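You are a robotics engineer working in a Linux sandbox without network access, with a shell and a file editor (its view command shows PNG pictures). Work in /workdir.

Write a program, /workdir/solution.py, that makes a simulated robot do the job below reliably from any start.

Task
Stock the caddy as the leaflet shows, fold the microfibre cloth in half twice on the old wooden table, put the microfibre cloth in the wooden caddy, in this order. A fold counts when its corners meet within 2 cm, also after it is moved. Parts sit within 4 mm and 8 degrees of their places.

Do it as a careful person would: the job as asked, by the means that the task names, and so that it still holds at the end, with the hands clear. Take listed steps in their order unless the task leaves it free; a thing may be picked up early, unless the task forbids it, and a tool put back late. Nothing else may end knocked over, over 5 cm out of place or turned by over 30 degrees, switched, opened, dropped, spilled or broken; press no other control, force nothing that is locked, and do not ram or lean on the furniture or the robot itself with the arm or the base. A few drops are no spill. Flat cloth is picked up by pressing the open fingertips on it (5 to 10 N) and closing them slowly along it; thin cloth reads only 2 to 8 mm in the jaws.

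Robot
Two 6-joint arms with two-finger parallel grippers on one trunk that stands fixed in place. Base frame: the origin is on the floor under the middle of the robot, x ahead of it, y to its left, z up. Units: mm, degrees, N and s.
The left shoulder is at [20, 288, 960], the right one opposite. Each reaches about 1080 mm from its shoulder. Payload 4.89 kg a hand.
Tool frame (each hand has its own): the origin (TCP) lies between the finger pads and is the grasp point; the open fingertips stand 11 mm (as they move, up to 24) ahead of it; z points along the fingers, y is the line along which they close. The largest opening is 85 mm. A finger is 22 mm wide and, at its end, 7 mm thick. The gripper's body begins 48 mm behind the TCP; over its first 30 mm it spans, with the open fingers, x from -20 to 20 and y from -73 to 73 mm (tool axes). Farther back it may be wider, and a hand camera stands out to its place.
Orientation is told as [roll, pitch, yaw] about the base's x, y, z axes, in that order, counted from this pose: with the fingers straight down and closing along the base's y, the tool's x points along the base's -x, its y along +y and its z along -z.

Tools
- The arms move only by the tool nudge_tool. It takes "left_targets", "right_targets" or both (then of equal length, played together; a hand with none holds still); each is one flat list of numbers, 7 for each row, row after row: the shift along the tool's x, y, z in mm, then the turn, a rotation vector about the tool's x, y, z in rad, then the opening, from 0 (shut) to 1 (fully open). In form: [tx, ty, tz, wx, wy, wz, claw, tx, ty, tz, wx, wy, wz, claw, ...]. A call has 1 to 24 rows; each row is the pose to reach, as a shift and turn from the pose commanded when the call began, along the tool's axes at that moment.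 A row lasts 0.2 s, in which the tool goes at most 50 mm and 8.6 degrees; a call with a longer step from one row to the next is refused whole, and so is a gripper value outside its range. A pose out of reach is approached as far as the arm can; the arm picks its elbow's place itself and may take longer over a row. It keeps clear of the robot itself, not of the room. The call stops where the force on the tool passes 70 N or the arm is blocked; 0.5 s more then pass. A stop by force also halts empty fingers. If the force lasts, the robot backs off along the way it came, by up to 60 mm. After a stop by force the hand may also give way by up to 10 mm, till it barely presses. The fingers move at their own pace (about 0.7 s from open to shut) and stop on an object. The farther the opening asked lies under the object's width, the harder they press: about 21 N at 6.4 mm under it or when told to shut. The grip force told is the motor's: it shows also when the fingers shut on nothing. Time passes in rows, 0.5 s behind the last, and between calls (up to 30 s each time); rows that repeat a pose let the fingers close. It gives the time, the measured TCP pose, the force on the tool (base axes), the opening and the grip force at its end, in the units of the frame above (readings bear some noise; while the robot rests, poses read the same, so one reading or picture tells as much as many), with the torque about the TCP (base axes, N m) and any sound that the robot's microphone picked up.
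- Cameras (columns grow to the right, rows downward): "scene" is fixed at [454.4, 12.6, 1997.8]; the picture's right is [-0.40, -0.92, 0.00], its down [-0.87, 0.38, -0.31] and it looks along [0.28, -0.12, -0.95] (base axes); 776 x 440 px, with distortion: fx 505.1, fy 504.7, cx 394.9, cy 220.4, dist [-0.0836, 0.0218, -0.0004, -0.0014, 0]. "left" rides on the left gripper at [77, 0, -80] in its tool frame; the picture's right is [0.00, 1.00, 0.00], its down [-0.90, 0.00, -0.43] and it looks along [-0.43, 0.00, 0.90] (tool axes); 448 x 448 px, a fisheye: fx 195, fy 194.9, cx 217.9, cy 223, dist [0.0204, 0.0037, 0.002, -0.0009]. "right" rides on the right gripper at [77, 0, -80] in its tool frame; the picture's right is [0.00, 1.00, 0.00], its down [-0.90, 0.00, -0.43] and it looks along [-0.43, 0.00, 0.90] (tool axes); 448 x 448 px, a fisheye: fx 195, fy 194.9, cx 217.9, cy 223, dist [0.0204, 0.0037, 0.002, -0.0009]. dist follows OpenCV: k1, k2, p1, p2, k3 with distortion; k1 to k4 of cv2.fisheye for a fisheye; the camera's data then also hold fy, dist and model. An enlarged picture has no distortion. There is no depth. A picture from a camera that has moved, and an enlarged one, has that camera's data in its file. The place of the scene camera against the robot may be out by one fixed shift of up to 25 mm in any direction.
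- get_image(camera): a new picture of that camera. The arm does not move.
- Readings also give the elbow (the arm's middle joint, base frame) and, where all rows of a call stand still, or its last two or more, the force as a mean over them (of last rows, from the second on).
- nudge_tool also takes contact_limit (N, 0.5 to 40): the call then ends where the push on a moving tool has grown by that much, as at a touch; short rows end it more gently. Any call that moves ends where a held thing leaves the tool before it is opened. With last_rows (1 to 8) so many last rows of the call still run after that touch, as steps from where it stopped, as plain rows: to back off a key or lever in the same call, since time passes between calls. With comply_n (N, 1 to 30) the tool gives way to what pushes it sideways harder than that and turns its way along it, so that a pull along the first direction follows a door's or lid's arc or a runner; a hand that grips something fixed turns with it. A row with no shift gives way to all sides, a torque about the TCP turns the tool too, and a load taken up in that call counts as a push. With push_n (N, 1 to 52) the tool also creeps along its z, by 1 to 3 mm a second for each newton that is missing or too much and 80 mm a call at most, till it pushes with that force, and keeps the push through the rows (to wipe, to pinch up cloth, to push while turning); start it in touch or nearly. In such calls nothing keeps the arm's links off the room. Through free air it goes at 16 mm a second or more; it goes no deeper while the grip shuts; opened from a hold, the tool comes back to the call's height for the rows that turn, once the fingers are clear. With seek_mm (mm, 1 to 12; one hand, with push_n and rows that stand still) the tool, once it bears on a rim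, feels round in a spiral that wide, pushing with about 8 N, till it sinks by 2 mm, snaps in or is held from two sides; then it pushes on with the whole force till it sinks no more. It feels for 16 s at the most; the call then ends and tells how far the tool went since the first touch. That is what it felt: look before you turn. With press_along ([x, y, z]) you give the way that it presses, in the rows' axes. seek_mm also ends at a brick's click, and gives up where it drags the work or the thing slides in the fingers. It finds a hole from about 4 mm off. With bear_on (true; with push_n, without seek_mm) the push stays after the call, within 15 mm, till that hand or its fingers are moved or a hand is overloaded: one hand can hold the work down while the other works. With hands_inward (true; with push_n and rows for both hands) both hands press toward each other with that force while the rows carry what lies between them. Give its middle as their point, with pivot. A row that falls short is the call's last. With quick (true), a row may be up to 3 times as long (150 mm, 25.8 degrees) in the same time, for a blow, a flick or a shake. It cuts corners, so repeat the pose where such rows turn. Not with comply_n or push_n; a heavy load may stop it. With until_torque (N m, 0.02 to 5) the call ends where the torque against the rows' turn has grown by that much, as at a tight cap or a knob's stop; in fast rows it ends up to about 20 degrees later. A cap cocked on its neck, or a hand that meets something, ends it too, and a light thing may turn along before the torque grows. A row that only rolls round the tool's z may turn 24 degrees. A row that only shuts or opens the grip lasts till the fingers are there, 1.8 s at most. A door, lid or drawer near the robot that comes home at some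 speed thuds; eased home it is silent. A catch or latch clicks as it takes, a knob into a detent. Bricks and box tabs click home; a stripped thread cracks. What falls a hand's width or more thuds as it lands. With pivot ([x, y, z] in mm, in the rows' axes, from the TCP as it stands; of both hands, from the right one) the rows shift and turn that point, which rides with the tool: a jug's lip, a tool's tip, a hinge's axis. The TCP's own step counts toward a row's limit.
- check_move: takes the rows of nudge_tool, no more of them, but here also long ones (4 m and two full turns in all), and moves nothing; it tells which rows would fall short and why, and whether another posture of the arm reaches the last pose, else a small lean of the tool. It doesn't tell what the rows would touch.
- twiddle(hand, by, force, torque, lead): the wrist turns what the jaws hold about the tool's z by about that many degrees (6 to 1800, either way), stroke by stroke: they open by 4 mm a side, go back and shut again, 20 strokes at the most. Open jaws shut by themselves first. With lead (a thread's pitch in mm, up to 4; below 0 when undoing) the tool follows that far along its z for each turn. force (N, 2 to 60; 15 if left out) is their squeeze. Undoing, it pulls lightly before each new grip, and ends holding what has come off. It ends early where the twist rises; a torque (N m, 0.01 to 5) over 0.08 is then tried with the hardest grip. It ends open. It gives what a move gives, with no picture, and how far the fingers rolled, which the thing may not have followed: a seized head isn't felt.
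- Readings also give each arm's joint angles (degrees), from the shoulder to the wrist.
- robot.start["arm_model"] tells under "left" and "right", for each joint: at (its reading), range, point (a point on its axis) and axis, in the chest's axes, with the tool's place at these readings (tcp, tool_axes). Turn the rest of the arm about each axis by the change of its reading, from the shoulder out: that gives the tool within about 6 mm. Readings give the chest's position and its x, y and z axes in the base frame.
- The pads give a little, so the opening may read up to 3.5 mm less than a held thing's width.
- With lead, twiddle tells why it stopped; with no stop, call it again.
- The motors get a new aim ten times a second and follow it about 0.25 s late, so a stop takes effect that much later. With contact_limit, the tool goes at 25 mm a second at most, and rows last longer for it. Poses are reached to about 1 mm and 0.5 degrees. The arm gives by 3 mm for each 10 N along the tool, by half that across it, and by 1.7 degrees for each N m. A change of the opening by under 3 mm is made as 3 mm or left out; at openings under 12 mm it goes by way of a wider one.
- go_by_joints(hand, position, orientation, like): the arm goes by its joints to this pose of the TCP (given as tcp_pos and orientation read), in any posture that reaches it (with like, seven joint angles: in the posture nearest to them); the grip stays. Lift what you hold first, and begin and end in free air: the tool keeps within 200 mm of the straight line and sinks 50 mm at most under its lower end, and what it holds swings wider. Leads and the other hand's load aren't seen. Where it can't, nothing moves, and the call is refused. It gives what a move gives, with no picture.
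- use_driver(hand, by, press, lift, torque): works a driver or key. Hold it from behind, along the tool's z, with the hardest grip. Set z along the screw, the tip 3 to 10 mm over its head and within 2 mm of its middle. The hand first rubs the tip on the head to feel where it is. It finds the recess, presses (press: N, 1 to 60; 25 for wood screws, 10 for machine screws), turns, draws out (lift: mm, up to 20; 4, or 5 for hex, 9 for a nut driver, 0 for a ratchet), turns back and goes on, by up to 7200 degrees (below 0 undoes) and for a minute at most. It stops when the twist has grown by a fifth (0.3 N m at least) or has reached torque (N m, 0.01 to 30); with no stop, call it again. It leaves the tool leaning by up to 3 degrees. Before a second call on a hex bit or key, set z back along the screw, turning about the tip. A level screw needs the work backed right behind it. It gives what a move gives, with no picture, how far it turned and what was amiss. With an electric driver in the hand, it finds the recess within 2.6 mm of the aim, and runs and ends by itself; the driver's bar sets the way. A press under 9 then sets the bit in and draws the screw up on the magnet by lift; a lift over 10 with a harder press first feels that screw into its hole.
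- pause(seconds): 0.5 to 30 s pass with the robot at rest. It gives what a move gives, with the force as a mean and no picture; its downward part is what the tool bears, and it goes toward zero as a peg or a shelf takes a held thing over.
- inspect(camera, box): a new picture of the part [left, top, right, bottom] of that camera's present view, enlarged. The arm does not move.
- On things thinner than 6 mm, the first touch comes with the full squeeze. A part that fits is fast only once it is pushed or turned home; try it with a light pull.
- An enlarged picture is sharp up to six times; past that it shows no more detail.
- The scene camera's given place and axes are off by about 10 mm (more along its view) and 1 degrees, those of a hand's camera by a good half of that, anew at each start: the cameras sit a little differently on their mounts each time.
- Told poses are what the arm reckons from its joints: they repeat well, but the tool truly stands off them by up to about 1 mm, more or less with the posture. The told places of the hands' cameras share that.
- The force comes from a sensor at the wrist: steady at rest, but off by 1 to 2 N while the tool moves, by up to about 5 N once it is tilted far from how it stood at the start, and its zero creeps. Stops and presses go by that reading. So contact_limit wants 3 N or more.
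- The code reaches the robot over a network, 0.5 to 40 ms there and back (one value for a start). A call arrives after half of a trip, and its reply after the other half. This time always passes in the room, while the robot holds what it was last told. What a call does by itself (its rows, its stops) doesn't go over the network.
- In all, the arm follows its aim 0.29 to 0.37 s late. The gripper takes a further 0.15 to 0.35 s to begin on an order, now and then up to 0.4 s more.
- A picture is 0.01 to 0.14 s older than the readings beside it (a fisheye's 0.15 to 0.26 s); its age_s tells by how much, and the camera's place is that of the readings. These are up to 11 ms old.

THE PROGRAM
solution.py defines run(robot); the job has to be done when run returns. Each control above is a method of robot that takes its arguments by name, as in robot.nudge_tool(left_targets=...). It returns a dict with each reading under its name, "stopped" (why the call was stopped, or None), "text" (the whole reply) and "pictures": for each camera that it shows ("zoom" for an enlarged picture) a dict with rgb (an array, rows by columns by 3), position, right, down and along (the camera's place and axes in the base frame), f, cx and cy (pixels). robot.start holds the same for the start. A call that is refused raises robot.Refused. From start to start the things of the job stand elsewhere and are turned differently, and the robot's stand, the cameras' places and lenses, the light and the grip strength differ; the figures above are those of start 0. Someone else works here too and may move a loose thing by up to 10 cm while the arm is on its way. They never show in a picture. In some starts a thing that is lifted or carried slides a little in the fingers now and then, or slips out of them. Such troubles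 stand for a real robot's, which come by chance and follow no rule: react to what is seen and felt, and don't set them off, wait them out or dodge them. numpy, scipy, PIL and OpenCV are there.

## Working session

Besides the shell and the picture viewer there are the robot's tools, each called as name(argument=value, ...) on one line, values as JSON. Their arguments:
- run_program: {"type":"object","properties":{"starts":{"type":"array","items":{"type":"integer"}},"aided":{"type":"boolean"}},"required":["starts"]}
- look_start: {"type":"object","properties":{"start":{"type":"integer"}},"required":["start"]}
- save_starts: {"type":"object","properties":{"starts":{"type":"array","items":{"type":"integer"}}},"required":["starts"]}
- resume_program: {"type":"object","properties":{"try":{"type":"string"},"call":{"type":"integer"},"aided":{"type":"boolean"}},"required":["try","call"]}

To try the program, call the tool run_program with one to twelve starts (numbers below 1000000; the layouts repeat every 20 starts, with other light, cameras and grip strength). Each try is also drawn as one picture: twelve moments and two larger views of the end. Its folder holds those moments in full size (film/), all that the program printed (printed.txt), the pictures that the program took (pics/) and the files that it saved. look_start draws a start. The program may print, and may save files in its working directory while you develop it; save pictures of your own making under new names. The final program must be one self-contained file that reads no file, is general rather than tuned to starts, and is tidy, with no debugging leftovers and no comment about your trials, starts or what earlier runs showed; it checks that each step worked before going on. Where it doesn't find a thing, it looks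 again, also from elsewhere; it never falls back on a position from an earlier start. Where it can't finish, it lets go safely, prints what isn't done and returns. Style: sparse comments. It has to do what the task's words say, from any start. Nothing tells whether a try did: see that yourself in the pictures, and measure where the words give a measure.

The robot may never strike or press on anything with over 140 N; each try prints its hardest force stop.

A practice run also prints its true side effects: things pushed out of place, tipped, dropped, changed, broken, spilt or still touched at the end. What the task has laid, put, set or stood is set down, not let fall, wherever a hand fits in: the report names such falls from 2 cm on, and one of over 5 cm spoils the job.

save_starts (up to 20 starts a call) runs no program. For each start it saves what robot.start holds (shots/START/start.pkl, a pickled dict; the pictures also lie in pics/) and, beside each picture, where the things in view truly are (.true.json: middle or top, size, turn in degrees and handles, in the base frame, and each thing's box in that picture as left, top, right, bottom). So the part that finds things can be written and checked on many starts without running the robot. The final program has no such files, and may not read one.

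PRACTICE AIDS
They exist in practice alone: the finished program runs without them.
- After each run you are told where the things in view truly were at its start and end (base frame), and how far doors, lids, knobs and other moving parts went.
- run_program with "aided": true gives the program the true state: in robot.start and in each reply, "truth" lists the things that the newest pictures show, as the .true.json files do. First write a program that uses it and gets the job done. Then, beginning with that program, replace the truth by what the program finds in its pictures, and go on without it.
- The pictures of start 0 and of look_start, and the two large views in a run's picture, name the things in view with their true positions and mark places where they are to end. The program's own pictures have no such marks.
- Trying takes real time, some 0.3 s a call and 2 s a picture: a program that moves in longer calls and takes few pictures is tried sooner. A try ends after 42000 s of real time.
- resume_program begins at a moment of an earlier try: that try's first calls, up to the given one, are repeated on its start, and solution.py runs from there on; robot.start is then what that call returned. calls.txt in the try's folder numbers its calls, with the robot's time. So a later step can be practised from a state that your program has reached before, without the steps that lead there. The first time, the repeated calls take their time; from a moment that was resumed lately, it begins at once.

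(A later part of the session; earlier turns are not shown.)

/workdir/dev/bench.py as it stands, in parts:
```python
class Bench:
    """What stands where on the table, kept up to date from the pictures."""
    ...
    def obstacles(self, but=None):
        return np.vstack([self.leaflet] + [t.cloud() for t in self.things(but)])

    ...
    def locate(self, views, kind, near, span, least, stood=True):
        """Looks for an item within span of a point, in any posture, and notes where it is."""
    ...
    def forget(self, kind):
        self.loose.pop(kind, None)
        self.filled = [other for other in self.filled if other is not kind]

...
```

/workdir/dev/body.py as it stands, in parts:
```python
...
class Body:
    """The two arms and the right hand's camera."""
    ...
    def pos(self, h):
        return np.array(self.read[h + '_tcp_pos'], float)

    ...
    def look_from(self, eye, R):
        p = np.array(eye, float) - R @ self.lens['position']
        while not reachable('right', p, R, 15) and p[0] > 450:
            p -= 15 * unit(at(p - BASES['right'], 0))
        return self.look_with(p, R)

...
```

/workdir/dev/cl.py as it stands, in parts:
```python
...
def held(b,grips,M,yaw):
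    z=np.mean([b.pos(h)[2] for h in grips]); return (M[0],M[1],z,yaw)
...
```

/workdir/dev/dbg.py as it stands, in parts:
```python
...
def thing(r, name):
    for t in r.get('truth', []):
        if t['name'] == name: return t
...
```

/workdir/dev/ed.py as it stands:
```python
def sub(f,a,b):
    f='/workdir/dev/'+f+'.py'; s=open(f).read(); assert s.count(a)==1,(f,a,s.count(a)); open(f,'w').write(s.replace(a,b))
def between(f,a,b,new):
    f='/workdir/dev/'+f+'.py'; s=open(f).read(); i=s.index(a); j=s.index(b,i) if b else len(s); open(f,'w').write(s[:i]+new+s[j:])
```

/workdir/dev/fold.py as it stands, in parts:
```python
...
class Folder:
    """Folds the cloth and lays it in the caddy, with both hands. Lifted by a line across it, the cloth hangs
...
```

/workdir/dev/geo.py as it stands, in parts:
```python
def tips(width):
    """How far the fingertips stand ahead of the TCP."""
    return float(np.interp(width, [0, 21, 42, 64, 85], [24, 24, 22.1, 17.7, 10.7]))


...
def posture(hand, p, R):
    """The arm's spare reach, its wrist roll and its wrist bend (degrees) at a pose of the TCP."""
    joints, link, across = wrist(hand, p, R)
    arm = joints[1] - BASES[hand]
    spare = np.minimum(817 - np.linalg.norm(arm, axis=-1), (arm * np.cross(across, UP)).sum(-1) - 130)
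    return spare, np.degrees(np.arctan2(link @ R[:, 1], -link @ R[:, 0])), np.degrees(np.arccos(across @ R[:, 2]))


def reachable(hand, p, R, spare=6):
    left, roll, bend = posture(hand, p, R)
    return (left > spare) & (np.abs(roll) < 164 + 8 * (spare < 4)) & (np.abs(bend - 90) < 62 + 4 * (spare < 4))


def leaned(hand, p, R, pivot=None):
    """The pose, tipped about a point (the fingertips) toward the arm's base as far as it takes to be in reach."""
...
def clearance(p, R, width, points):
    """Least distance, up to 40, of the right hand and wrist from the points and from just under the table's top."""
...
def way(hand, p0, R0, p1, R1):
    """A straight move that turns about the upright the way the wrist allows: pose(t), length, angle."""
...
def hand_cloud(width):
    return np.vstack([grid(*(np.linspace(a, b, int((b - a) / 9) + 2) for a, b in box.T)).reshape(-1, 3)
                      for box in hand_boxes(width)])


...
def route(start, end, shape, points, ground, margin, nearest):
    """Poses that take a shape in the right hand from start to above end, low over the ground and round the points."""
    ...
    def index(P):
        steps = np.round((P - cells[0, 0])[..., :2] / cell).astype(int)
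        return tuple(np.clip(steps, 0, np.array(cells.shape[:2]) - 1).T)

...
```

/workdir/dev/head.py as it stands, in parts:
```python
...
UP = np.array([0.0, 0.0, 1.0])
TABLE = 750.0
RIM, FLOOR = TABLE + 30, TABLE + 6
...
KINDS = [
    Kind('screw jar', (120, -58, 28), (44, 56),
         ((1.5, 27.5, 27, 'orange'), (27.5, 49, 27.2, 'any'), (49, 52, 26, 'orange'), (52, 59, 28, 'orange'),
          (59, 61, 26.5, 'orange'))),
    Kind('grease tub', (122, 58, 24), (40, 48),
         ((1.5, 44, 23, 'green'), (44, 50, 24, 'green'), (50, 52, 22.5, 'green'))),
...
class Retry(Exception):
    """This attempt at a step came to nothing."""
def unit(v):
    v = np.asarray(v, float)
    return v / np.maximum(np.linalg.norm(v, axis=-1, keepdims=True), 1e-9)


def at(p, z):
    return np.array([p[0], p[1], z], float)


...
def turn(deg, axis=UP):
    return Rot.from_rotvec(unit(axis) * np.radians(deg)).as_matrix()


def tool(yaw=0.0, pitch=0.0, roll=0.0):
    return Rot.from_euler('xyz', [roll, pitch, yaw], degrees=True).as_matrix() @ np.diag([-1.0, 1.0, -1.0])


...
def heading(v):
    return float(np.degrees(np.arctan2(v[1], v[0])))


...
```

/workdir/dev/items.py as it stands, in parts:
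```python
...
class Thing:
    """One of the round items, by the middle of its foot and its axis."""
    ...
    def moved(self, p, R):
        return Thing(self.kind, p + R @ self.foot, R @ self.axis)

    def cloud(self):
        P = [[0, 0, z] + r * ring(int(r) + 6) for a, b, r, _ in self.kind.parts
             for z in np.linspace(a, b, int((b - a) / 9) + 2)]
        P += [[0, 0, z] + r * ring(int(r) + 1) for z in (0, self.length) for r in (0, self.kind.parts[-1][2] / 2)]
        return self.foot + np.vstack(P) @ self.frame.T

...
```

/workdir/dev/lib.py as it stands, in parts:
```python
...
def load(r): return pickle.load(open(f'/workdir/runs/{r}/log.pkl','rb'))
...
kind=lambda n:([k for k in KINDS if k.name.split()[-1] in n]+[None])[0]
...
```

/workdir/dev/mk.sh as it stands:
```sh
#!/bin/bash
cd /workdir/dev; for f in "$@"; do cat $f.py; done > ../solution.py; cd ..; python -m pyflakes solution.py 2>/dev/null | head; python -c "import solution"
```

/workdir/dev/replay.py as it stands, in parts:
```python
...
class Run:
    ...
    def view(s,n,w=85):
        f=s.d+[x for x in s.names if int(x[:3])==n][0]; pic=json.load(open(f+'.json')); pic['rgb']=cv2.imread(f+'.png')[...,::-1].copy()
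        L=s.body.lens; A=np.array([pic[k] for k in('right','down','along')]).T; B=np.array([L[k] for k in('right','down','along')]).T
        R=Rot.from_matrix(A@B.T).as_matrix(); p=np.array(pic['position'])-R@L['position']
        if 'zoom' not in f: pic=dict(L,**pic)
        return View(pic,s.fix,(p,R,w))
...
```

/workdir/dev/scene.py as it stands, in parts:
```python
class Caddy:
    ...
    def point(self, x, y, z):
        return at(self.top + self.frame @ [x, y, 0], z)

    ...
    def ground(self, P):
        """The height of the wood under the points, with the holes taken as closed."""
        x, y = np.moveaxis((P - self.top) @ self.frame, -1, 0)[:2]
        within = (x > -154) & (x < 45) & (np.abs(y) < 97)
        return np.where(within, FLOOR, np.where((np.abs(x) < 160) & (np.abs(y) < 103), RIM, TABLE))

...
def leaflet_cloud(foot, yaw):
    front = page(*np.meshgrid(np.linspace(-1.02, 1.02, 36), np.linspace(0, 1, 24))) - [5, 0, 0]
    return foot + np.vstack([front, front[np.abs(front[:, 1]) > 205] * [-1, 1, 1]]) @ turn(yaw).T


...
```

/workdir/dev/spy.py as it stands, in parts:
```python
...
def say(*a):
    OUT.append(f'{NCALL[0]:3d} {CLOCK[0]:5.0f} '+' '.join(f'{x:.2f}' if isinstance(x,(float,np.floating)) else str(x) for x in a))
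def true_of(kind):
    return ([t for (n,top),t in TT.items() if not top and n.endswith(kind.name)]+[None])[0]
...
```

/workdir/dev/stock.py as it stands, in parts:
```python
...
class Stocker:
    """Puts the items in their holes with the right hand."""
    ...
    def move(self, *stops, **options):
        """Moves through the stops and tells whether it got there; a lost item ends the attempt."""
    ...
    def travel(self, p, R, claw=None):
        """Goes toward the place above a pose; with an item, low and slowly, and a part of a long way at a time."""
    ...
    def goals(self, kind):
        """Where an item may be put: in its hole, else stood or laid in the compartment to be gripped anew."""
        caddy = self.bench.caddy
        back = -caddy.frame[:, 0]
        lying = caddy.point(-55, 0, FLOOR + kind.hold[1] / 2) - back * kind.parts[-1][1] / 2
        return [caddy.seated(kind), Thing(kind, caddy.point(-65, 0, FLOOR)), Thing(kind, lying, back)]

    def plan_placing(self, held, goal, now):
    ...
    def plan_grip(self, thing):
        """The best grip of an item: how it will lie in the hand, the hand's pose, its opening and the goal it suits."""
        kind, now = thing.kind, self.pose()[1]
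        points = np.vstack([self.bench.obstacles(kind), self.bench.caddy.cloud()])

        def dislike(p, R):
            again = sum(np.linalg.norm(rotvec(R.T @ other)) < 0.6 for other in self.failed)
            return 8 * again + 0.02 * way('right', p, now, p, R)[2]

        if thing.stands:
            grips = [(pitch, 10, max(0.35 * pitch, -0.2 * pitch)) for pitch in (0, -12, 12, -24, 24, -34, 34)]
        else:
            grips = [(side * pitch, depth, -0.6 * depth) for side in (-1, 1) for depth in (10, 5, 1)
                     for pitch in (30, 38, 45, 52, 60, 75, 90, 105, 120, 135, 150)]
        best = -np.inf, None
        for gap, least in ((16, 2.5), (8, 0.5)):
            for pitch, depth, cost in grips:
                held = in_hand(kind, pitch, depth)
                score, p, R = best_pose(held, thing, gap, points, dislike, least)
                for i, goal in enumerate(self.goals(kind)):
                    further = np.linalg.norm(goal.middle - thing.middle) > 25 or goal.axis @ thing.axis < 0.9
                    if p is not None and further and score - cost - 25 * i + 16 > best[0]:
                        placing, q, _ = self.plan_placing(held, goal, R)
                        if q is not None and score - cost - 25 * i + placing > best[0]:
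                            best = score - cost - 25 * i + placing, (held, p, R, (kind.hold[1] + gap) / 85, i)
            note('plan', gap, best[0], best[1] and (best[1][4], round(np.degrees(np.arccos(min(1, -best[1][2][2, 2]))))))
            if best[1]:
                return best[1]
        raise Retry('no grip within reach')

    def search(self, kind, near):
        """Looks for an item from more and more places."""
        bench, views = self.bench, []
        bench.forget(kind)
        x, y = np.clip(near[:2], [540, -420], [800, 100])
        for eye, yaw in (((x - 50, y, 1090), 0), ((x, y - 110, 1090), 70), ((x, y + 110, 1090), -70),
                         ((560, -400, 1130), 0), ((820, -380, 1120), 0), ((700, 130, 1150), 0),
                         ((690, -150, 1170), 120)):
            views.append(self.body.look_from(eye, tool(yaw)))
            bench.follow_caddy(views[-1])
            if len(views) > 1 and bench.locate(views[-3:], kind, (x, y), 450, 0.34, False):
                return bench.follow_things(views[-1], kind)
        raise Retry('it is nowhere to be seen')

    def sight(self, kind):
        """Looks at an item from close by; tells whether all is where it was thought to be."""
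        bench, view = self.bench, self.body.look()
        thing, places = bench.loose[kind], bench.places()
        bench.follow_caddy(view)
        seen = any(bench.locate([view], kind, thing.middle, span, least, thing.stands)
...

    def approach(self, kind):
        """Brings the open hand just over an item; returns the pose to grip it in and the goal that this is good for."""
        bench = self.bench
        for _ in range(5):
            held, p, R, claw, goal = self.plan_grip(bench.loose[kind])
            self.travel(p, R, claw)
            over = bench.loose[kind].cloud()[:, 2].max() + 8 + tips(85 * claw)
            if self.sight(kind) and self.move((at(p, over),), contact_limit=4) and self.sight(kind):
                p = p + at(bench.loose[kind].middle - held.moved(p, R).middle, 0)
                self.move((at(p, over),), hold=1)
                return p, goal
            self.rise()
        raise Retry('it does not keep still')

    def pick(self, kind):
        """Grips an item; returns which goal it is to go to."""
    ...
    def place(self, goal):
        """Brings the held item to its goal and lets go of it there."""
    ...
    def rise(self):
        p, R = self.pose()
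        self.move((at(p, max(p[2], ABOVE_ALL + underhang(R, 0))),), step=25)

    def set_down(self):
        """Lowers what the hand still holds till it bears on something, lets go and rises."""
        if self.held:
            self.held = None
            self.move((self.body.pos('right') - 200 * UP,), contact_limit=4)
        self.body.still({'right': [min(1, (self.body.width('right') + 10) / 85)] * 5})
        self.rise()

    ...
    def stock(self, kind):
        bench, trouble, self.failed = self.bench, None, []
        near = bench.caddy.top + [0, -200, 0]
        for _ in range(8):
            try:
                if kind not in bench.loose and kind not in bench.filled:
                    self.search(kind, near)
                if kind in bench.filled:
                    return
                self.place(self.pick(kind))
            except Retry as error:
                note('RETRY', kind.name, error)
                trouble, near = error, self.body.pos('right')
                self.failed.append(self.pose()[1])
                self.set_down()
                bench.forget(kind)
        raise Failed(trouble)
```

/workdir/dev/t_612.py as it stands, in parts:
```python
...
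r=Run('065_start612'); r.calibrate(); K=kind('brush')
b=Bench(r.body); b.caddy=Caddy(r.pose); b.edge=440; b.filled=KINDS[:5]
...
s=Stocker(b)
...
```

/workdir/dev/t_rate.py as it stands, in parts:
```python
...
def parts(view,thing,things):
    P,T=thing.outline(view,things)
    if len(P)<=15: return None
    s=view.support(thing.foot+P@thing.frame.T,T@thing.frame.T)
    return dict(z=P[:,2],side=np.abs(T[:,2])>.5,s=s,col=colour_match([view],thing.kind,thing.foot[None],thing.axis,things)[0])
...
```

resume_program(try="065_start612", call=143, aided=true)

```text
start 612: the program ran to its end; ended at 305 s after 4 calls; force stops 0; side effects: cd brush is still touched; picture: runs/067_start612/film.png
truly, at the start (base frame, mm): wooden caddy middle [648.0, -145.0, 765.0], turned -90.0 degrees; orange screw jar middle [537.0, -318.0, 780.0], turned -95.0 degrees; green grease tub middle [591.0, -390.0, 776.0], turned 84.0 degrees; blue cleaner can middle [769.0, -321.0, 806.0], turned -95.0 degrees; yellow oil bottle middle [852.0, -385.0, 801.0], turned 54.0 degrees; small black torch middle [916.0, -261.0, 809.0], turned 33.0 degrees; red round brush middle [648.0, -358.0, 803.0], turned -96.0 degrees; microfibre cloth middle [662.0, 219.0, 753.0], its own corners [[458.0, 340.0, 754.0], [541.0, 27.0, 753.0], [854.0, 103.0, 754.0], [772.0, 416.0, 753.0]], 100% lying open; old wooden table top [840.0, 200.0, 750.0], turned -90.0 degrees; wooden caddy top [594.0, -145.0, 756.0], turned -90.0 degrees
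truly, at the end (base frame, mm): wooden caddy middle [648.0, -145.0, 765.0], turned -90.0 degrees; orange screw jar middle [768.0, -202.0, 786.0], turned -95.0 degrees; green grease tub middle [769.0, -87.0, 782.0], turned 84.0 degrees; blue cleaner can middle [723.0, -145.0, 812.0], turned -102.0 degrees; yellow oil bottle middle [717.0, -221.0, 807.0], turned 92.0 degrees; small black torch middle [785.0, -144.0, 815.0], turned 18.0 degrees; red round brush middle [580.0, -213.0, 767.0], turned 77.0 degrees; microfibre cloth middle [662.0, 219.0, 753.0], its own corners [[458.0, 340.0, 754.0], [541.0, 27.0, 753.0], [854.0, 103.0, 754.0], [772.0, 416.0, 753.0]], 100% lying open; old wooden table top [840.0, 200.0, 750.0], turned -90.0 degrees; wooden caddy top [594.0, -145.0, 756.0], turned -90.0 degrees; vice jaw middle [440.0, 680.0, 820.0], slid to 0.0 (shut 0.0, open 80.0); vice screw bar middle [365.0, 680.0, 796.0], turned to 0.0 degrees (shut 0.0, open 200.0); tumbler middle [750.0, 550.0, 796.0], turned -90.0 degrees
truly, parts that move: vice jaw slides from 0 (shut) to 80 (open) mm: 0 at the start, 0 to 0 on the way, 0 at the end; vice screw bar turns from 0 (shut) to 200 (open) degrees: 0 at the start, 0 to 0 on the way, 0 at the end
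clock: 304.8
left_tcp_pos: [419.8, 520.0, 1080.3]
left_orientation: [0.0, 0.0, -0.1]
left_contact_force: [-0.2, 0.2, -0.5]
left_mean force: [-0.1, 0.26, -0.42]
left_ft_torque: [-0.04, -0.06, -0.01]
left_gripper_width: 85.1
left_finger_force: 0.1
left_joint angles: [-36.6, -19.5, 0.0, 115.1, 95.6, 90.0, -36.6]
left_elbow: [-50.0, 330.0, 1361.0]
right_tcp_pos: [570.7, -208.4, 785.7]
right_orientation: [-9.6, -37.2, -7.2]
right_contact_force: [1.0, -0.5, 2.3]
right_mean force: [0.64, -0.23, 1.99]
right_ft_torque: [0.12, 0.2, 0.14]
right_gripper_width: 22.0
right_finger_force: 34.0
right_joint angles: [19.0, 36.2, 0.0, 128.6, 195.2, 114.4, 22.7]
right_elbow: [295.0, -332.0, 1303.0]
right joints allow a turn about the tool's z of: [150.0, -190.0]
chest position: [-0.0, 0.0, 960.2]
chest axes: [[1.0, 0.0, 0.0], [0.0, 1.0, 0.0], [0.0, 0.0, 1.0]]
[{'name': 'red round brush', 'centre': [580.0, -213.0, 767.0], 'size': [23.0, 23.0, 107.0], 'yaw': 77.0, 'tilt': 90, 'foot_top_z': [754.0, 780.0]}]
```

```bash
cd /workdir && cat > dev/t_612b.py <<'EOF'
exec(open('/workdir/dev/t_612.py').read().split("if __name__")[0])
v=r.view(169,38); b.locate([v],K,np.array([580,-213,767.]),15,.22,False); th=b.loose.pop(K)
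p,R=np.array([570.7,-208.4,785.7]),tool(-7.2,-37.2,-9.6); s.pose=lambda:(p,R)
print('posture',posture('right',p,R),'reach',reachable('right',p,R),reachable('right',p,R,2))
seen=th.moved(-p@R,R.T); print(seen.foot,seen.axis); s.held=Thing(K,seen.foot*[1,0,1],seen.axis*[1,0,1])
for g in s.goals(K):
    sc,q,Q=s.plan_placing(s.held,g,R); print(sc,q,None if q is None else (Q[:,2],posture('right',q,Q),way('right',p,R,q,Q)[1:]))
    if q is None: continue
    shape=np.vstack([hand_cloud(22),s.held.cloud()]); pts=np.vstack([b.obstacles(),b.caddy.cloud()])
    for m in (8,4,0):
        st=route((p,R),(q,Q),shape,pts,b.caddy.ground,m,479); print('   margin',m,st and (len(st),st[0][0],st[-1][0]))
    pose=way('right',p,R,q,Q)[0]
    print([np.round(posture('right',pose(t)[0]+60*UP,pose(t)[1])).tolist() for t in np.linspace(0,1,9)])
EOF
python dev/t_612b.py
```

```text
calib [-5.16 -2.06 -5.14 -0.   -0.01 -0.  ] [ 647.92 -144.26   -0.06  779.79] 0.814625850340136
    locate brush 1 15 0.77 ('mid', array([ 581.23, -213.47,  767.5 ]), 'axis', array([-0.97,  0.23,  0.  ]))
posture (np.float64(223.83892505417072), np.float64(22.67685669740376), np.float64(114.36358573299665)) reach True True
[-40.2   -0.32  54.17] [ 0.79  0.   -0.61]
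11.692393529809621 [707.81 -52.42 820.91] (array([ 0.4 , -0.69, -0.61]), (np.float64(160.43644933599182), np.float64(-83.50079746878848), np.float64(142.2023280073065)), (np.float64(210.6373814788534), np.float64(215.38032350951895)))
   margin 8 (32, array([ 570.7 , -208.4 ,  826.06]), array([707.81, -52.42, 864.91]))
   margin 4 (33, array([ 570.7 , -208.4 ,  826.06]), array([707.81, -52.42, 864.91]))
   margin 0 (32, array([ 570.7 , -208.4 ,  813.95]), array([707.81, -52.42, 864.91]))
[[224.0, 23.0, 114.0], [249.0, 7.0, 101.0], [297.0, -9.0, 95.0], [312.0, -24.0, 94.0], [245.0, -37.0, 99.0], [190.0, -48.0, 107.0], [155.0, -58.0, 118.0], [143.0, -69.0, 130.0], [156.0, -84.0, 142.0]]
13.042393529809623 [ 594.1  -129.62  820.91] (array([-0.48, -0.63, -0.61]), (np.float64(102.37963537471398), np.float64(-18.04753604370505), np.float64(111.90094154383561)), (np.float64(89.40530121798504), np.float64(147.88032350951892)))
   margin 8 (19, array([ 570.7 , -208.4 ,  829.24]), array([ 594.1 , -129.62,  840.91]))
   margin 4 (19, array([ 570.7 , -208.4 ,  822.74]), array([ 594.1 , -129.62,  840.91]))
   margin 0 (19, array([ 570.7 , -208.4 ,  817.77]), array([ 594.1 , -129.62,  840.91]))
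[[224.0, 23.0, 114.0], [242.0, 16.0, 105.0], [274.0, 8.0, 99.0], [318.0, 1.0, 96.0], [294.0, -6.0, 96.0], [237.0, -11.0, 98.0], [184.0, -15.0, 102.0], [135.0, -17.0, 106.0], [93.0, -18.0, 112.0]]
4.713365801434188 [ 581.51 -144.2   785.37] (array([ 0.61, -0.  , -0.79]), (np.float64(233.92987677040747), np.float64(15.858791743334079), np.float64(101.89204565673481)), (np.float64(65.10870134888212), np.float64(20.61760057310468)))
   margin 8 (11, array([ 570.7 , -208.4 ,  826.06]), array([ 581.51, -144.2 ,  806.55]))
   margin 4 (11, array([ 570.7 , -208.4 ,  822.74]), array([ 581.51, -144.2 ,  805.82]))
   margin 0 (11, array([ 570.7 , -208.4 ,  805.69]), array([ 581.51, -144.2 ,  805.82]))
[[224.0, 23.0, 114.0], [224.0, 22.0, 113.0], [225.0, 21.0, 111.0], [226.0, 20.0, 110.0], [227.0, 19.0, 108.0], [229.0, 18.0, 107.0], [230.0, 17.0, 105.0], [232.0, 17.0, 104.0], [234.0, 16.0, 102.0]]
```

resume_program(try="065_start612", call=144, aided=true)

```text
start 612: the program ran to its end; ended at 310 s after 4 calls; force stops 0; side effects: cd brush is still touched; picture: runs/068_start612/film.png
truly, at the start (base frame, mm): wooden caddy middle [648.0, -145.0, 765.0], turned -90.0 degrees; orange screw jar middle [537.0, -318.0, 780.0], turned -95.0 degrees; green grease tub middle [591.0, -390.0, 776.0], turned 84.0 degrees; blue cleaner can middle [769.0, -321.0, 806.0], turned -95.0 degrees; yellow oil bottle middle [852.0, -385.0, 801.0], turned 54.0 degrees; small black torch middle [916.0, -261.0, 809.0], turned 33.0 degrees; red round brush middle [648.0, -358.0, 803.0], turned -96.0 degrees; microfibre cloth middle [662.0, 219.0, 753.0], its own corners [[458.0, 340.0, 754.0], [541.0, 27.0, 753.0], [854.0, 103.0, 754.0], [772.0, 416.0, 753.0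]], 100% lying open; old wooden table top [840.0, 200.0, 750.0], turned -90.0 degrees; wooden caddy top [594.0, -145.0, 756.0], turned -90.0 degrees
truly, at the end (base frame, mm): wooden caddy middle [648.0, -145.0, 765.0], turned -90.0 degrees; orange screw jar middle [768.0, -202.0, 786.0], turned -95.0 degrees; green grease tub middle [769.0, -87.0, 782.0], turned 84.0 degrees; blue cleaner can middle [723.0, -145.0, 812.0], turned -102.0 degrees; yellow oil bottle middle [717.0, -221.0, 807.0], turned 92.0 degrees; small black torch middle [785.0, -144.0, 815.0], turned 18.0 degrees; red round brush middle [573.0, -210.0, 814.0], turned 114.0 degrees; microfibre cloth middle [662.0, 219.0, 753.0], its own corners [[458.0, 340.0, 754.0], [541.0, 27.0, 753.0], [854.0, 103.0, 754.0], [772.0, 416.0, 753.0]], 100% lying open; old wooden table top [840.0, 200.0, 750.0], turned -90.0 degrees; wooden caddy top [594.0, -145.0, 756.0], turned -90.0 degrees; vice jaw middle [440.0, 680.0, 820.0], slid to 0.0 (shut 0.0, open 80.0); vice screw bar middle [365.0, 680.0, 796.0], turned to 0.0 degrees (shut 0.0, open 200.0); tumbler middle [750.0, 550.0, 796.0], turned -90.0 degrees
truly, parts that move: vice jaw slides from 0 (shut) to 80 (open) mm: 0 at the start, 0 to 0 on the way, 0 at the end; vice screw bar turns from 0 (shut) to 200 (open) degrees: 0 at the start, 0 to 0 on the way, 0 at the end
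clock: 310.1
left_tcp_pos: [419.8, 520.0, 1080.3]
left_orientation: [0.0, 0.0, -0.1]
left_contact_force: [-0.2, 0.0, -0.6]
left_mean force: [-0.12, 0.24, -0.35]
left_ft_torque: [0.0, -0.05, -0.01]
left_gripper_width: 85.1
left_finger_force: 0.1
left_joint angles: [-36.6, -19.5, 0.0, 115.1, 95.6, 90.0, -36.6]
left_elbow: [-50.0, 330.0, 1361.0]
right_tcp_pos: [570.3, -208.1, 835.1]
right_orientation: [-6.9, -13.1, 25.9]
right_contact_force: [0.1, 0.0, -0.1]
right_mean force: [0.2, 0.17, -0.15]
right_ft_torque: [0.01, 0.01, 0.04]
right_gripper_width: 22.0
right_finger_force: 34.0
right_joint angles: [9.9, 20.4, 0.0, 122.9, 157.7, 93.1, -15.6]
right_elbow: [204.0, -388.0, 1358.0]
right joints allow a turn about the tool's z of: [190.0, -160.0]
chest position: [-0.0, 0.0, 960.2]
chest axes: [[1.0, 0.0, 0.0], [0.0, 1.0, 0.0], [0.0, 0.0, 1.0]]
[{'name': 'red round brush', 'centre': [573.0, -210.0, 814.0], 'size': [23.0, 23.0, 107.0], 'yaw': 114.0, 'tilt': 65, 'foot_top_z': [780.0, 848.0]}]
```

```bash
cd /workdir && python - <<'EOF'
exec(open('dev/ed.py').read())
sub('stock','''            if best[1]:
                return best[1]
        raise Retry('no grip within reach')
''','''            if best[1]:
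                break
        return best[1]

    def plan_roll(self, thing):
        """The pose that sets the shut fingertips on top of a lying item, and the stroke toward its freer side."""
        height, width = thing.kind.hold
        points = np.vstack([self.bench.obstacles(thing.kind), self.bench.caddy.cloud()])
        spot, side = thing.foot + height * thing.axis, unit(np.cross(thing.axis, UP))
        side = max((side, -side), key=lambda s: cdist([spot + 20 * s], points).min())
        poses = [leaned('right', spot + ahead * side + (width / 2 + tips(0)) * UP, tool(heading(side) + yaw))
                 for ahead in (-4, 0, 4) for yaw in (0, 180, 90, 270)]

        def room(pose):
            p, R = pose
            return min(2.5, *(clearance(q, R, 0, points) if reachable('right', q, R) else -1
                              for q in (p, p + 30 * side, p + 45 * UP, p + 90 * UP)))

        best = max(poses, key=room)
        if abs(thing.axis[2]) > 0.5 or room(best) < 1:
            raise Retry('no grip within reach')
        return *best, 30 * side
''')
sub('stock','''    def approach(self, kind):
''','''    def roll_clear(self, kind):
        """Rolls an item away from what leaves the fingers no room."""
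        p, R, stroke = self.plan_roll(self.bench.loose[kind])
        note('roll', p, R[:, 0], R[:, 2], stroke)
        self.travel(p, R, 0)
        if self.sight(kind):
            self.move((p - 5 * UP,), contact_limit=4)
            touch = self.body.pos('right')
            note('touch', touch - p, self.body.read['right_contact_force'])
            if touch[2] < p[2] + 5:
                self.move((touch - 2 * UP,), (touch - 2 * UP + stroke,), step=3, contact_limit=20)
                note('rolled', self.body.pos('right') - touch, self.body.read['right_contact_force'])

    def approach(self, kind):
''')
sub('stock','''            held, p, R, claw, goal = self.plan_grip(bench.loose[kind])
''','''            plan = self.plan_grip(bench.loose[kind])
            if plan is None:
                self.roll_clear(kind)
                raise Retry('there is no room for the fingers')
            held, p, R, claw, goal = plan
''')
sub('stock','''        for _ in range(8):
            try:
                if kind not in''','''        for _ in range(12):
            try:
                if kind not in''')
EOF
cat > dev/t_wall.py <<'EOF'
"""items lying against a wall, inside or outside of the caddy: rolls needed till a grip is found"""
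import os,glob,json; os.environ['PARTS']='head geo see items scene body bench stock'
exec(open('/workdir/dev/lib.py').read())
def note(*a,**k): pass
class Rb: start=pickle.load(open('/workdir/shots/0/start.pkl','rb'))
rng=np.random.default_rng(int(sys.argv[1])); res={}
for n in range(int(sys.argv[2])):
    s=rng.integers(20); T=json.load(open(glob.glob(f'/workdir/shots/{s}/pics/*scene.true.json')[0]))
    T=T if isinstance(T,list) else T['things']
    cad=[t for t in T if 'caddy' in t['name'] and 'centre' in t][0]
    b=Bench(Body(Rb)); b.caddy=Caddy([*cad['centre'][:2],cad['yaw']+90,780]); b.leaflet=leaflet_cloud(at(b.caddy.top,750)+[370,160,0],0)
    i=rng.choice([0,1,2,2,3,3,4,4,5,5]); k=KINDS[i]; b.filled=KINDS[:i]
    for o in KINDS[i+1:]:
        t=[t for t in T if t['name'].endswith(o.name) and 'centre' in t]
        if t: b.loose[o]=Thing(o,at(t[0]['centre'],750))
    wall=rng.choice(['right','left','near','deck','out']); r=max(p[2] for p in k.parts); L=k.parts[-1][1]; z=TABLE if wall=='out' else FLOOR
    for _ in range(200):
        u=rng.uniform(-150,160 if wall=='out' else 45); v=rng.uniform(-95,95)
        x,y,yaw={'right':(u,-96.5+r,0),'left':(u,96.5-r,0),'near':(-153.5+r,v,90),'deck':(44.5-r,v,90),'out':(u,-103.5-r,0)}[wall]
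        a=b.caddy.frame@turn(yaw+180*rng.integers(2))[:,0]; th=Thing(k,b.caddy.point(x,y,z+r)-a*L/2,a); P=th.cloud()
        if (b.caddy.ground(P)==z).all() and cdist(P,b.obstacles()).min()>2: break
    else: continue
    st=Stocker(b); out=''
    for j in range(5):
        g=st.plan_grip(th)
        if g: out+=str(g[4]); break
        try: p,R,stroke=st.plan_roll(th); th=Thing(k,th.foot+stroke/3,th.axis); out+='r'
        except Retry: out+='X'; break
    res.setdefault(k.name,[]).append(f'{wall}:{out}')
for k in sorted(res): print(k,*sorted(res[k]))
EOF
(timeout 560 python dev/t_wall.py 1 55 > /tmp/l1.txt 2>&1 &); timeout 560 python dev/t_wall.py 2 55 > /tmp/l2.txt 2>&1; while pgrep -f t_wall.py > /dev/null; do sleep 3; done; cat /tmp/l1.txt /tmp/l2.txt
```

```text
brush deck:rr0 left:r0 left:r2 left:r2 near:r0 near:r2 out:rr2 right:r2 right:rrrrr
cleaner can deck:r2 deck:r2 near:r2 near:r2 near:r2 near:r2 right:r2 right:r2 right:r2 right:r2
grease tub deck:2 left:2 left:2 left:2 left:r0
oil bottle deck:rr0 deck:rr0 left:rr0 left:rr0 left:rr2 out:X out:X out:r2 out:r2 out:r2 out:r2 out:rrrrr right:rr0
screw jar deck:0 near:0 near:0 out:2 out:2 right:0 right:0
torch deck:rr0 deck:rr2 left:rr2 left:rr2 near:rr0 out:r2 right:rr0 right:rr0 right:rr2 right:rr2 right:rr2
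brush deck:rr2 left:r0 left:r2 near:r0 near:r0 near:r2 out:rr0 out:rr0 out:rr0 out:rr0 out:rr0 right:r0 right:r0 right:r2
cleaner can deck:r2 deck:r2 deck:r2 left:r2 left:r2 left:r2 left:r2 out:X out:rr0 right:r2 right:r2
grease tub deck:2 left:2 near:2 near:2 right:2
oil bottle deck:rr0 left:rr0 left:rr2 near:rr0 near:rr0 near:rr0 right:rr0 right:rr0 right:rr2 right:rrrrr
screw jar deck:0 out:2 right:0
torch deck:rr2 deck:rr2 left:rr0 left:rr2 near:rr0 near:rr0 out:2 out:r2 out:rX right:rr0 right:rr0 right:rr2
```

```bash
cd /workdir && cat > dev/e27.py <<'EOF'
_stock=Stocker.stock; _goals=Stocker.goals; RNG=[]; SEEN=set(); RES=[]
def lay_at_wall(s,kind):
    b=s.bench; c=b.caddy; L=kind.parts[-1][1]; r=max(p[2] for p in kind.parts); rng=RNG[0]
    for _ in range(10):
        wall=rng.choice(['right','left','near','deck']); u=rng.uniform(-85,-25); v=rng.uniform(-30,30)
        x,y,yaw,d={'right':(u,-97+r+22,0,[0,-1,0]),'left':(u,97-r-22,0,[0,1,0]),'near':(-154+r+22,v,90,[-1,0,0]),'deck':(45-r-45,v,90,[1,0,0])}[wall]
        a=c.frame@turn(yaw+180*rng.integers(2))[:,0]; goal=Thing(kind,c.point(x,y,FLOOR+kind.hold[1]/2)-a*L/2,a); d=c.frame@d
        Stocker.goals=lambda s,k:[goal]
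        if s.plan_grip(b.loose[kind]): break
    Stocker.goals=lambda s,k:[goal]*3
    try: s.pick(kind); s.place(2)
    finally: Stocker.goals=_goals
    s.body.look_from(c.point(-55,0,1080),tool()); m=np.array(true_of(kind)['centre']); gap=(goal.middle-m)@d+(45 if wall=='deck' else 22)
    p=at(m-(r+20)*d,FLOOR+5+tips(50)); R=max((tool(heading(d)+k) for k in (0,180)),key=lambda R:reachable('right',p,R)*100+clearance(p+(gap+9)*d,R,50,b.obstacles(kind)))
    say('PLOUGH',kind.name,wall,m,true_of(kind)['tilt'],gap)
    s.move((at(p,920),R,50/85),hold=2); s.move((p,),contact_limit=4); s.move((p+(gap+8)*d,),step=3,contact_limit=5); s.move((s.body.pos('right')-3*d,),step=3); s.rise()
    s.body.look_from(c.point(-55,0,1080),tool()); t=true_of(kind); say('LIES',wall,(np.array(t['centre'])-c.top)@c.frame,t['yaw'],t['tilt'],'r',r)
    b.forget(kind); return wall
def stock(s,kind):
    if not RNG: RNG.append(np.random.default_rng(int(abs(s.body.fix[0])*1e4)))
    wall=None
    if KINDS.index(kind)>=2 and kind not in SEEN:
        SEEN.add(kind)
        try: wall=lay_at_wall(s,kind)
        except Retry as e: say('SCENE failed',e); s.set_down(); s.bench.forget(kind)
    t0=CLOCK[0]
    try: _stock(s,kind); res='ok'
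    except Failed as e: res=f'FAILED {e}'
    say('RESULT',kind.name,wall,res,CLOCK[0]-t0); 
    if KINDS.index(kind)>=2: print(kind.name,wall,res,int(CLOCK[0]-t0))
Stocker.stock=stock; Stocker.check=lambda s:None; Folder.bring_to=lambda s,n:None
EOF
dev/mk.sh head geo see items scene body bench stock fold main spy opt e12 e27
```

```text
(no output)
```

run_program(starts=[640,641,642,643,645,647], aided=true)

```text
start 640: the program ran to its end; ended at 1133 s after 446 calls; force stops 0; side effects: none; picture: runs/069_start640/film.png
truly, at the start (base frame, mm): wooden caddy middle [730.0, -178.0, 765.0], turned -90.0 degrees; orange screw jar middle [574.0, -337.0, 780.0], turned 13.0 degrees; green grease tub middle [591.0, -418.0, 776.0], turned -176.0 degrees; blue cleaner can middle [662.0, -322.0, 806.0], turned -71.0 degrees; yellow oil bottle middle [955.0, -360.0, 801.0], turned -166.0 degrees; small black torch middle [817.0, -436.0, 809.0], turned 41.0 degrees; red round brush middle [727.0, -393.0, 803.0], turned -77.0 degrees; microfibre cloth middle [700.0, 125.0, 753.0], its own corners [[553.0, 310.0, 754.0], [519.0, -11.0, 753.0], [839.0, -53.0, 754.0], [874.0, 269.0, 753.0]], 100% lying open; old wooden table top [890.0, 150.0, 750.0], turned -90.0 degrees; wooden caddy top [676.0, -177.0, 756.0], turned -90.0 degrees
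truly, at the end (base frame, mm): wooden caddy middle [766.0, -168.0, 765.0], turned -94.0 degrees; orange screw jar middle [880.0, -235.0, 786.0], turned 9.0 degrees; green grease tub middle [891.0, -119.0, 782.0], turned 180.0 degrees; blue cleaner can middle [842.0, -172.0, 812.0], turned -22.0 degrees; yellow oil bottle middle [829.0, -249.0, 807.0], turned 153.0 degrees; small black torch middle [797.0, -149.0, 770.0], turned -2.0 degrees; red round brush middle [840.0, -96.0, 809.0], turned 177.0 degrees; microfibre cloth middle [700.0, 125.0, 753.0], its own corners [[553.0, 310.0, 754.0], [519.0, -11.0, 753.0], [839.0, -53.0, 754.0], [874.0, 269.0, 753.0]], 100% lying open; old wooden table top [890.0, 150.0, 750.0], turned -90.0 degrees; wooden caddy top [712.0, -164.0, 756.0], turned -94.0 degrees; leaflet middle [1104.0, -16.0, 883.0], turned -88.0 degrees; vice jaw middle [490.0, 630.0, 820.0], slid to 0.0 (shut 0.0, open 80.0); vice screw bar middle [415.0, 630.0, 796.0], turned to 0.0 degrees (shut 0.0, open 200.0)
truly, parts that move: vice jaw slides from 0 (shut) to 80 (open) mm: 0 at the start, 0 to 0 on the way, 0 at the end; vice screw bar turns from 0 (shut) to 200 (open) degrees: 0 at the start, 0 to 0 on the way, 0 at the end
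cleaner can deck ok 281
oil bottle None ok 46
torch deck FAILED the fingers met something 413
brush None ok 82
Done: the caddy is stocked, and the cloth lies in it, folded twice.
519,-11,753 874,269,753 553,310,754 839,-53,754 max462

start 641: the program ran to its end; ended at 745 s after 309 calls; force stops 0; side effects: none; picture: runs/069_start641/film.png
truly, at the start (base frame, mm): wooden caddy middle [698.0, -45.0, 765.0], turned -90.0 degrees; orange screw jar middle [534.0, -260.0, 780.0], turned -48.0 degrees; green grease tub middle [734.0, -195.0, 776.0], turned 138.0 degrees; blue cleaner can middle [920.0, -193.0, 806.0], turned 117.0 degrees; yellow oil bottle middle [842.0, -247.0, 801.0], turned -49.0 degrees; small black torch middle [916.0, -115.0, 809.0], turned 91.0 degrees; red round brush middle [605.0, -225.0, 803.0], turned -70.0 degrees; microfibre cloth middle [760.0, 253.0, 753.0], its own corners [[575.0, 400.0, 754.0], [613.0, 79.0, 753.0], [934.0, 111.0, 754.0], [896.0, 432.0, 753.0]], 100% lying open; old wooden table top [890.0, 300.0, 750.0], turned -90.0 degrees; wooden caddy top [643.0, -45.0, 756.0], turned -90.0 degrees
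truly, at the end (base frame, mm): wooden caddy middle [697.0, -46.0, 765.0], turned -90.0 degrees; orange screw jar middle [817.0, -104.0, 786.0], turned -48.0 degrees; green grease tub middle [818.0, 12.0, 782.0], turned 138.0 degrees; blue cleaner can middle [773.0, -46.0, 812.0], turned 26.0 degrees; yellow oil bottle middle [766.0, -123.0, 807.0], turned -2.0 degrees; small black torch middle [834.0, -45.0, 815.0], turned -169.0 degrees; red round brush middle [765.0, 30.0, 809.0], turned -172.0 degrees; microfibre cloth middle [760.0, 253.0, 753.0], its own corners [[575.0, 400.0, 754.0], [613.0, 79.0, 753.0], [934.0, 111.0, 754.0], [896.0, 432.0, 753.0]], 100% lying open; old wooden table top [890.0, 300.0, 750.0], turned -90.0 degrees; wooden caddy top [643.0, -46.0, 756.0], turned -90.0 degrees; leaflet middle [1098.0, 178.0, 883.0], turned -100.0 degrees; vice jaw middle [490.0, 780.0, 820.0], slid to 0.0 (shut 0.0, open 80.0); vice screw bar middle [415.0, 780.0, 796.0], turned to 0.0 degrees (shut 0.0, open 200.0)
truly, parts that move: vice jaw slides from 0 (shut) to 80 (open) mm: 0 at the start, 0 to 0 on the way, 0 at the end; vice screw bar turns from 0 (shut) to 200 (open) degrees: 0 at the start, 0 to 0 on the way, 0 at the end
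cleaner can deck ok 134
oil bottle deck ok 83
torch deck ok 110
brush None ok 57
Done: the caddy is stocked, and the cloth lies in it, folded twice.
613,79,753 896,432,753 575,400,754 934,111,754 max460

start 642: the program ran to its end; ended at 965 s after 386 calls; force stops 0; side effects: none; picture: runs/069_start642/film.png
truly, at the start (base frame, mm): wooden caddy middle [631.0, -246.0, 765.0], turned -91.0 degrees; orange screw jar middle [488.0, -464.0, 780.0], turned 3.0 degrees; green grease tub middle [612.0, -403.0, 776.0], turned -90.0 degrees; blue cleaner can middle [855.0, -442.0, 806.0], turned 109.0 degrees; yellow oil bottle middle [487.0, -388.0, 801.0], turned 18.0 degrees; small black torch middle [702.0, -410.0, 809.0], turned 39.0 degrees; red round brush middle [553.0, -385.0, 803.0], turned -89.0 degrees; microfibre cloth middle [661.0, 97.0, 753.0], its own corners [[479.0, 248.0, 754.0], [510.0, -73.0, 753.0], [832.0, -49.0, 754.0], [801.0, 273.0, 753.0]], 100% lying open; old wooden table top [840.0, 100.0, 750.0], turned -90.0 degrees; wooden caddy top [576.0, -245.0, 756.0], turned -91.0 degrees
truly, at the end (base frame, mm): wooden caddy middle [639.0, -242.0, 765.0], turned -93.0 degrees; orange screw jar middle [754.0, -308.0, 786.0], turned -7.0 degrees; green grease tub middle [764.0, -192.0, 782.0], turned -83.0 degrees; blue cleaner can middle [715.0, -247.0, 812.0], turned -134.0 degrees; yellow oil bottle middle [702.0, -322.0, 807.0], turned 5.0 degrees; small black torch middle [669.0, -233.0, 770.0], turned 174.0 degrees; red round brush middle [712.0, -169.0, 809.0], turned 159.0 degrees; microfibre cloth middle [661.0, 97.0, 753.0], its own corners [[479.0, 248.0, 754.0], [510.0, -73.0, 753.0], [832.0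, -49.0, 754.0], [801.0, 273.0, 753.0]], 100% lying open; old wooden table top [840.0, 100.0, 750.0], turned -90.0 degrees; wooden caddy top [584.0, -239.0, 756.0], turned -93.0 degrees; vice jaw middle [440.0, 580.0, 820.0], slid to 0.0 (shut 0.0, open 80.0); vice screw bar middle [365.0, 580.0, 796.0], turned to 0.0 degrees (shut 0.0, open 200.0); leaflet middle [1005.0, -156.0, 883.0], turned -101.0 degrees
truly, parts that move: vice jaw slides from 0 (shut) to 80 (open) mm: 0 at the start, 0 to 0 on the way, 0 at the end; vice screw bar turns from 0 (shut) to 200 (open) degrees: 0 at the start, 0 to 0 on the way, 0 at the end
cleaner can left ok 123
oil bottle None ok 55
torch deck FAILED the fingers met something 417
brush None ok 55
Done: the caddy is stocked, and the cloth lies in it, folded twice.
510,-73,753 801,273,753 479,248,754 832,-49,754 max461

start 643: the program ran to its end; ended at 722 s after 291 calls; force stops 0; side effects: none; picture: runs/069_start643/film.png
truly, at the start (base frame, mm): wooden caddy middle [668.0, -184.0, 765.0], turned -92.0 degrees; orange screw jar middle [842.0, -378.0, 780.0], turned -126.0 degrees; green grease tub middle [531.0, -407.0, 776.0], turned -71.0 degrees; blue cleaner can middle [654.0, -363.0, 806.0], turned -85.0 degrees; yellow oil bottle middle [725.0, -339.0, 801.0], turned 103.0 degrees; small black torch middle [462.0, -405.0, 809.0], turned -10.0 degrees; red round brush middle [686.0, -415.0, 803.0], turned -128.0 degrees; microfibre cloth middle [697.0, 112.0, 753.0], its own corners [[503.0, 248.0, 754.0], [561.0, -70.0, 753.0], [879.0, -19.0, 754.0], [822.0, 299.0, 753.0]], 100% lying open; old wooden table top [840.0, 150.0, 750.0], turned -90.0 degrees; wooden caddy top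 [614.0, -182.0, 756.0], turned -92.0 degrees
truly, at the end (base frame, mm): wooden caddy middle [671.0, -184.0, 765.0], turned -93.0 degrees; orange screw jar middle [787.0, -249.0, 786.0], turned -127.0 degrees; green grease tub middle [796.0, -133.0, 782.0], turned -72.0 degrees; blue cleaner can middle [747.0, -189.0, 812.0], turned 40.0 degrees; yellow oil bottle middle [735.0, -264.0, 807.0], turned 73.0 degrees; small black torch middle [808.0, -190.0, 815.0], turned 5.0 degrees; red round brush middle [743.0, -112.0, 809.0], turned -105.0 degrees; microfibre cloth middle [697.0, 112.0, 753.0], its own corners [[503.0, 248.0, 754.0], [561.0, -70.0, 753.0], [879.0, -19.0, 754.0], [822.0, 299.0, 753.0]], 100% lying open; old wooden table top [840.0, 150.0, 750.0], turned -90.0 degrees; wooden caddy top [616.0, -181.0, 756.0], turned -93.0 degrees; vice jaw middle [440.0, 630.0, 820.0], slid to 0.0 (shut 0.0, open 80.0); leaflet middle [1000.0, -1.0, 883.0], turned -100.0 degrees; vice screw bar middle [365.0, 630.0, 796.0], turned to 0.0 degrees (shut 0.0, open 200.0); tumbler middle [750.0, 500.0, 796.0], turned -90.0 degrees
truly, parts that move: vice jaw slides from 0 (shut) to 80 (open) mm: 0 at the start, 0 to 0 on the way, 0 at the end; vice screw bar turns from 0 (shut) to 200 (open) degrees: 0 at the start, 0 to 0 on the way, 0 at the end
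cleaner can near ok 118
oil bottle None ok 41
torch deck ok 197
brush None ok 59
Done: the caddy is stocked, and the cloth lies in it, folded twice.
561,-70,753 822,299,753 503,248,754 879,-19,754 max461

start 645: the program ran to its end; ended at 944 s after 370 calls; force stops 0; side effects: none; picture: runs/069_start645/film.png
truly, at the start (base frame, mm): wooden caddy middle [678.0, -143.0, 765.0], turned -90.0 degrees; orange screw jar middle [522.0, -328.0, 780.0], turned 2.0 degrees; green grease tub middle [644.0, -310.0, 776.0], turned -93.0 degrees; blue cleaner can middle [912.0, -333.0, 806.0], turned 153.0 degrees; yellow oil bottle middle [834.0, -379.0, 801.0], turned -28.0 degrees; small black torch middle [756.0, -325.0, 809.0], turned -168.0 degrees; red round brush middle [729.0, -375.0, 803.0], turned -81.0 degrees; microfibre cloth middle [680.0, 223.0, 753.0], its own corners [[509.0, 386.0, 754.0], [518.0, 63.0, 753.0], [841.0, 66.0, 754.0], [832.0, 389.0, 753.0]], 100% lying open; old wooden table top [840.0, 200.0, 750.0], turned -90.0 degrees; wooden caddy top [624.0, -143.0, 756.0], turned -90.0 degrees
truly, at the end (base frame, mm): wooden caddy middle [682.0, -143.0, 765.0], turned -90.0 degrees; orange screw jar middle [802.0, -202.0, 786.0], turned 2.0 degrees; green grease tub middle [805.0, -86.0, 782.0], turned -94.0 degrees; blue cleaner can middle [758.0, -144.0, 812.0], turned -146.0 degrees; yellow oil bottle middle [751.0, -220.0, 807.0], turned 39.0 degrees; small black torch middle [820.0, -142.0, 815.0], turned -141.0 degrees; red round brush middle [751.0, -68.0, 809.0], turned 175.0 degrees; microfibre cloth middle [680.0, 223.0, 753.0], its own corners [[509.0, 386.0, 754.0], [518.0, 63.0, 753.0], [841.0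, 66.0, 754.0], [832.0, 389.0, 753.0]], 100% lying open; old wooden table top [840.0, 200.0, 750.0], turned -90.0 degrees; wooden caddy top [628.0, -142.0, 756.0], turned -90.0 degrees; vice jaw middle [440.0, 680.0, 820.0], slid to 0.0 (shut 0.0, open 80.0); leaflet middle [1016.0, 87.0, 883.0], turned -79.0 degrees; vice screw bar middle [365.0, 680.0, 796.0], turned to 0.0 degrees (shut 0.0, open 200.0); tumbler middle [750.0, 550.0, 796.0], turned -90.0 degrees
truly, parts that move: vice jaw slides from 0 (shut) to 80 (open) mm: 0 at the start, 0 to 0 on the way, 0 at the end; vice screw bar turns from 0 (shut) to 200 (open) degrees: 0 at the start, 0 to 0 on the way, 0 at the end
cleaner can deck ok 126
oil bottle deck ok 131
torch deck ok 259
brush None ok 57
Done: the caddy is stocked, and the cloth lies in it, folded twice.
518,63,753 832,389,753 509,386,754 841,66,754 max461

start 647: the program ran to its end; ended at 895 s after 367 calls; force stops 0; side effects: none; picture: runs/069_start647/film.png
truly, at the start (base frame, mm): wooden caddy middle [748.0, -131.0, 765.0], turned -89.0 degrees; orange screw jar middle [688.0, -296.0, 780.0], turned 10.0 degrees; green grease tub middle [828.0, -351.0, 776.0], turned 2.0 degrees; blue cleaner can middle [762.0, -304.0, 806.0], turned -98.0 degrees; yellow oil bottle middle [910.0, -368.0, 801.0], turned -10.0 degrees; small black torch middle [855.0, -276.0, 809.0], turned -133.0 degrees; red round brush middle [769.0, -367.0, 803.0], turned -93.0 degrees; microfibre cloth middle [753.0, 187.0, 753.0], its own corners [[569.0, 336.0, 754.0], [604.0, 15.0, 753.0], [926.0, 43.0, 754.0], [891.0, 365.0, 753.0]], 100% lying open; old wooden table top [940.0, 200.0, 750.0], turned -90.0 degrees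; wooden caddy top [694.0, -132.0, 756.0], turned -89.0 degrees; tumbler middle [850.0, 550.0, 796.0], turned -90.0 degrees
truly, at the end (base frame, mm): wooden caddy middle [752.0, -130.0, 765.0], turned -89.0 degrees; orange screw jar middle [873.0, -185.0, 786.0], turned 26.0 degrees; green grease tub middle [872.0, -70.0, 782.0], turned 3.0 degrees; blue cleaner can middle [827.0, -128.0, 812.0], turned -162.0 degrees; yellow oil bottle middle [822.0, -204.0, 807.0], turned -114.0 degrees; small black torch middle [890.0, -127.0, 815.0], turned -170.0 degrees; red round brush middle [820.0, -53.0, 809.0], turned -115.0 degrees; microfibre cloth middle [753.0, 187.0, 753.0], its own corners [[569.0, 336.0, 754.0], [604.0, 15.0, 753.0], [926.0, 43.0, 754.0], [891.0, 365.0, 753.0]], 100% lying open; old wooden table top [940.0, 200.0, 750.0], turned -90.0 degrees; wooden caddy top [697.0, -131.0, 756.0], turned -89.0 degrees; leaflet middle [1087.0, -85.0, 883.0], turned -97.0 degrees; vice jaw middle [540.0, 680.0, 820.0], slid to 0.0 (shut 0.0, open 80.0); vice screw bar middle [465.0, 680.0, 796.0], turned to 0.0 degrees (shut 0.0, open 200.0)
truly, parts that move: vice jaw slides from 0 (shut) to 80 (open) mm: 0 at the start, 0 to 0 on the way, 0 at the end; vice screw bar turns from 0 (shut) to 200 (open) degrees: 0 at the start, 0 to 0 on the way, 0 at the end
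cleaner can deck ok 127
oil bottle deck ok 184
torch None ok 44
brush deck ok 138
Done: the caddy is stocked, and the cloth lies in it, folded twice.
604,15,753 891,365,753 569,336,754 926,43,754 max461
```

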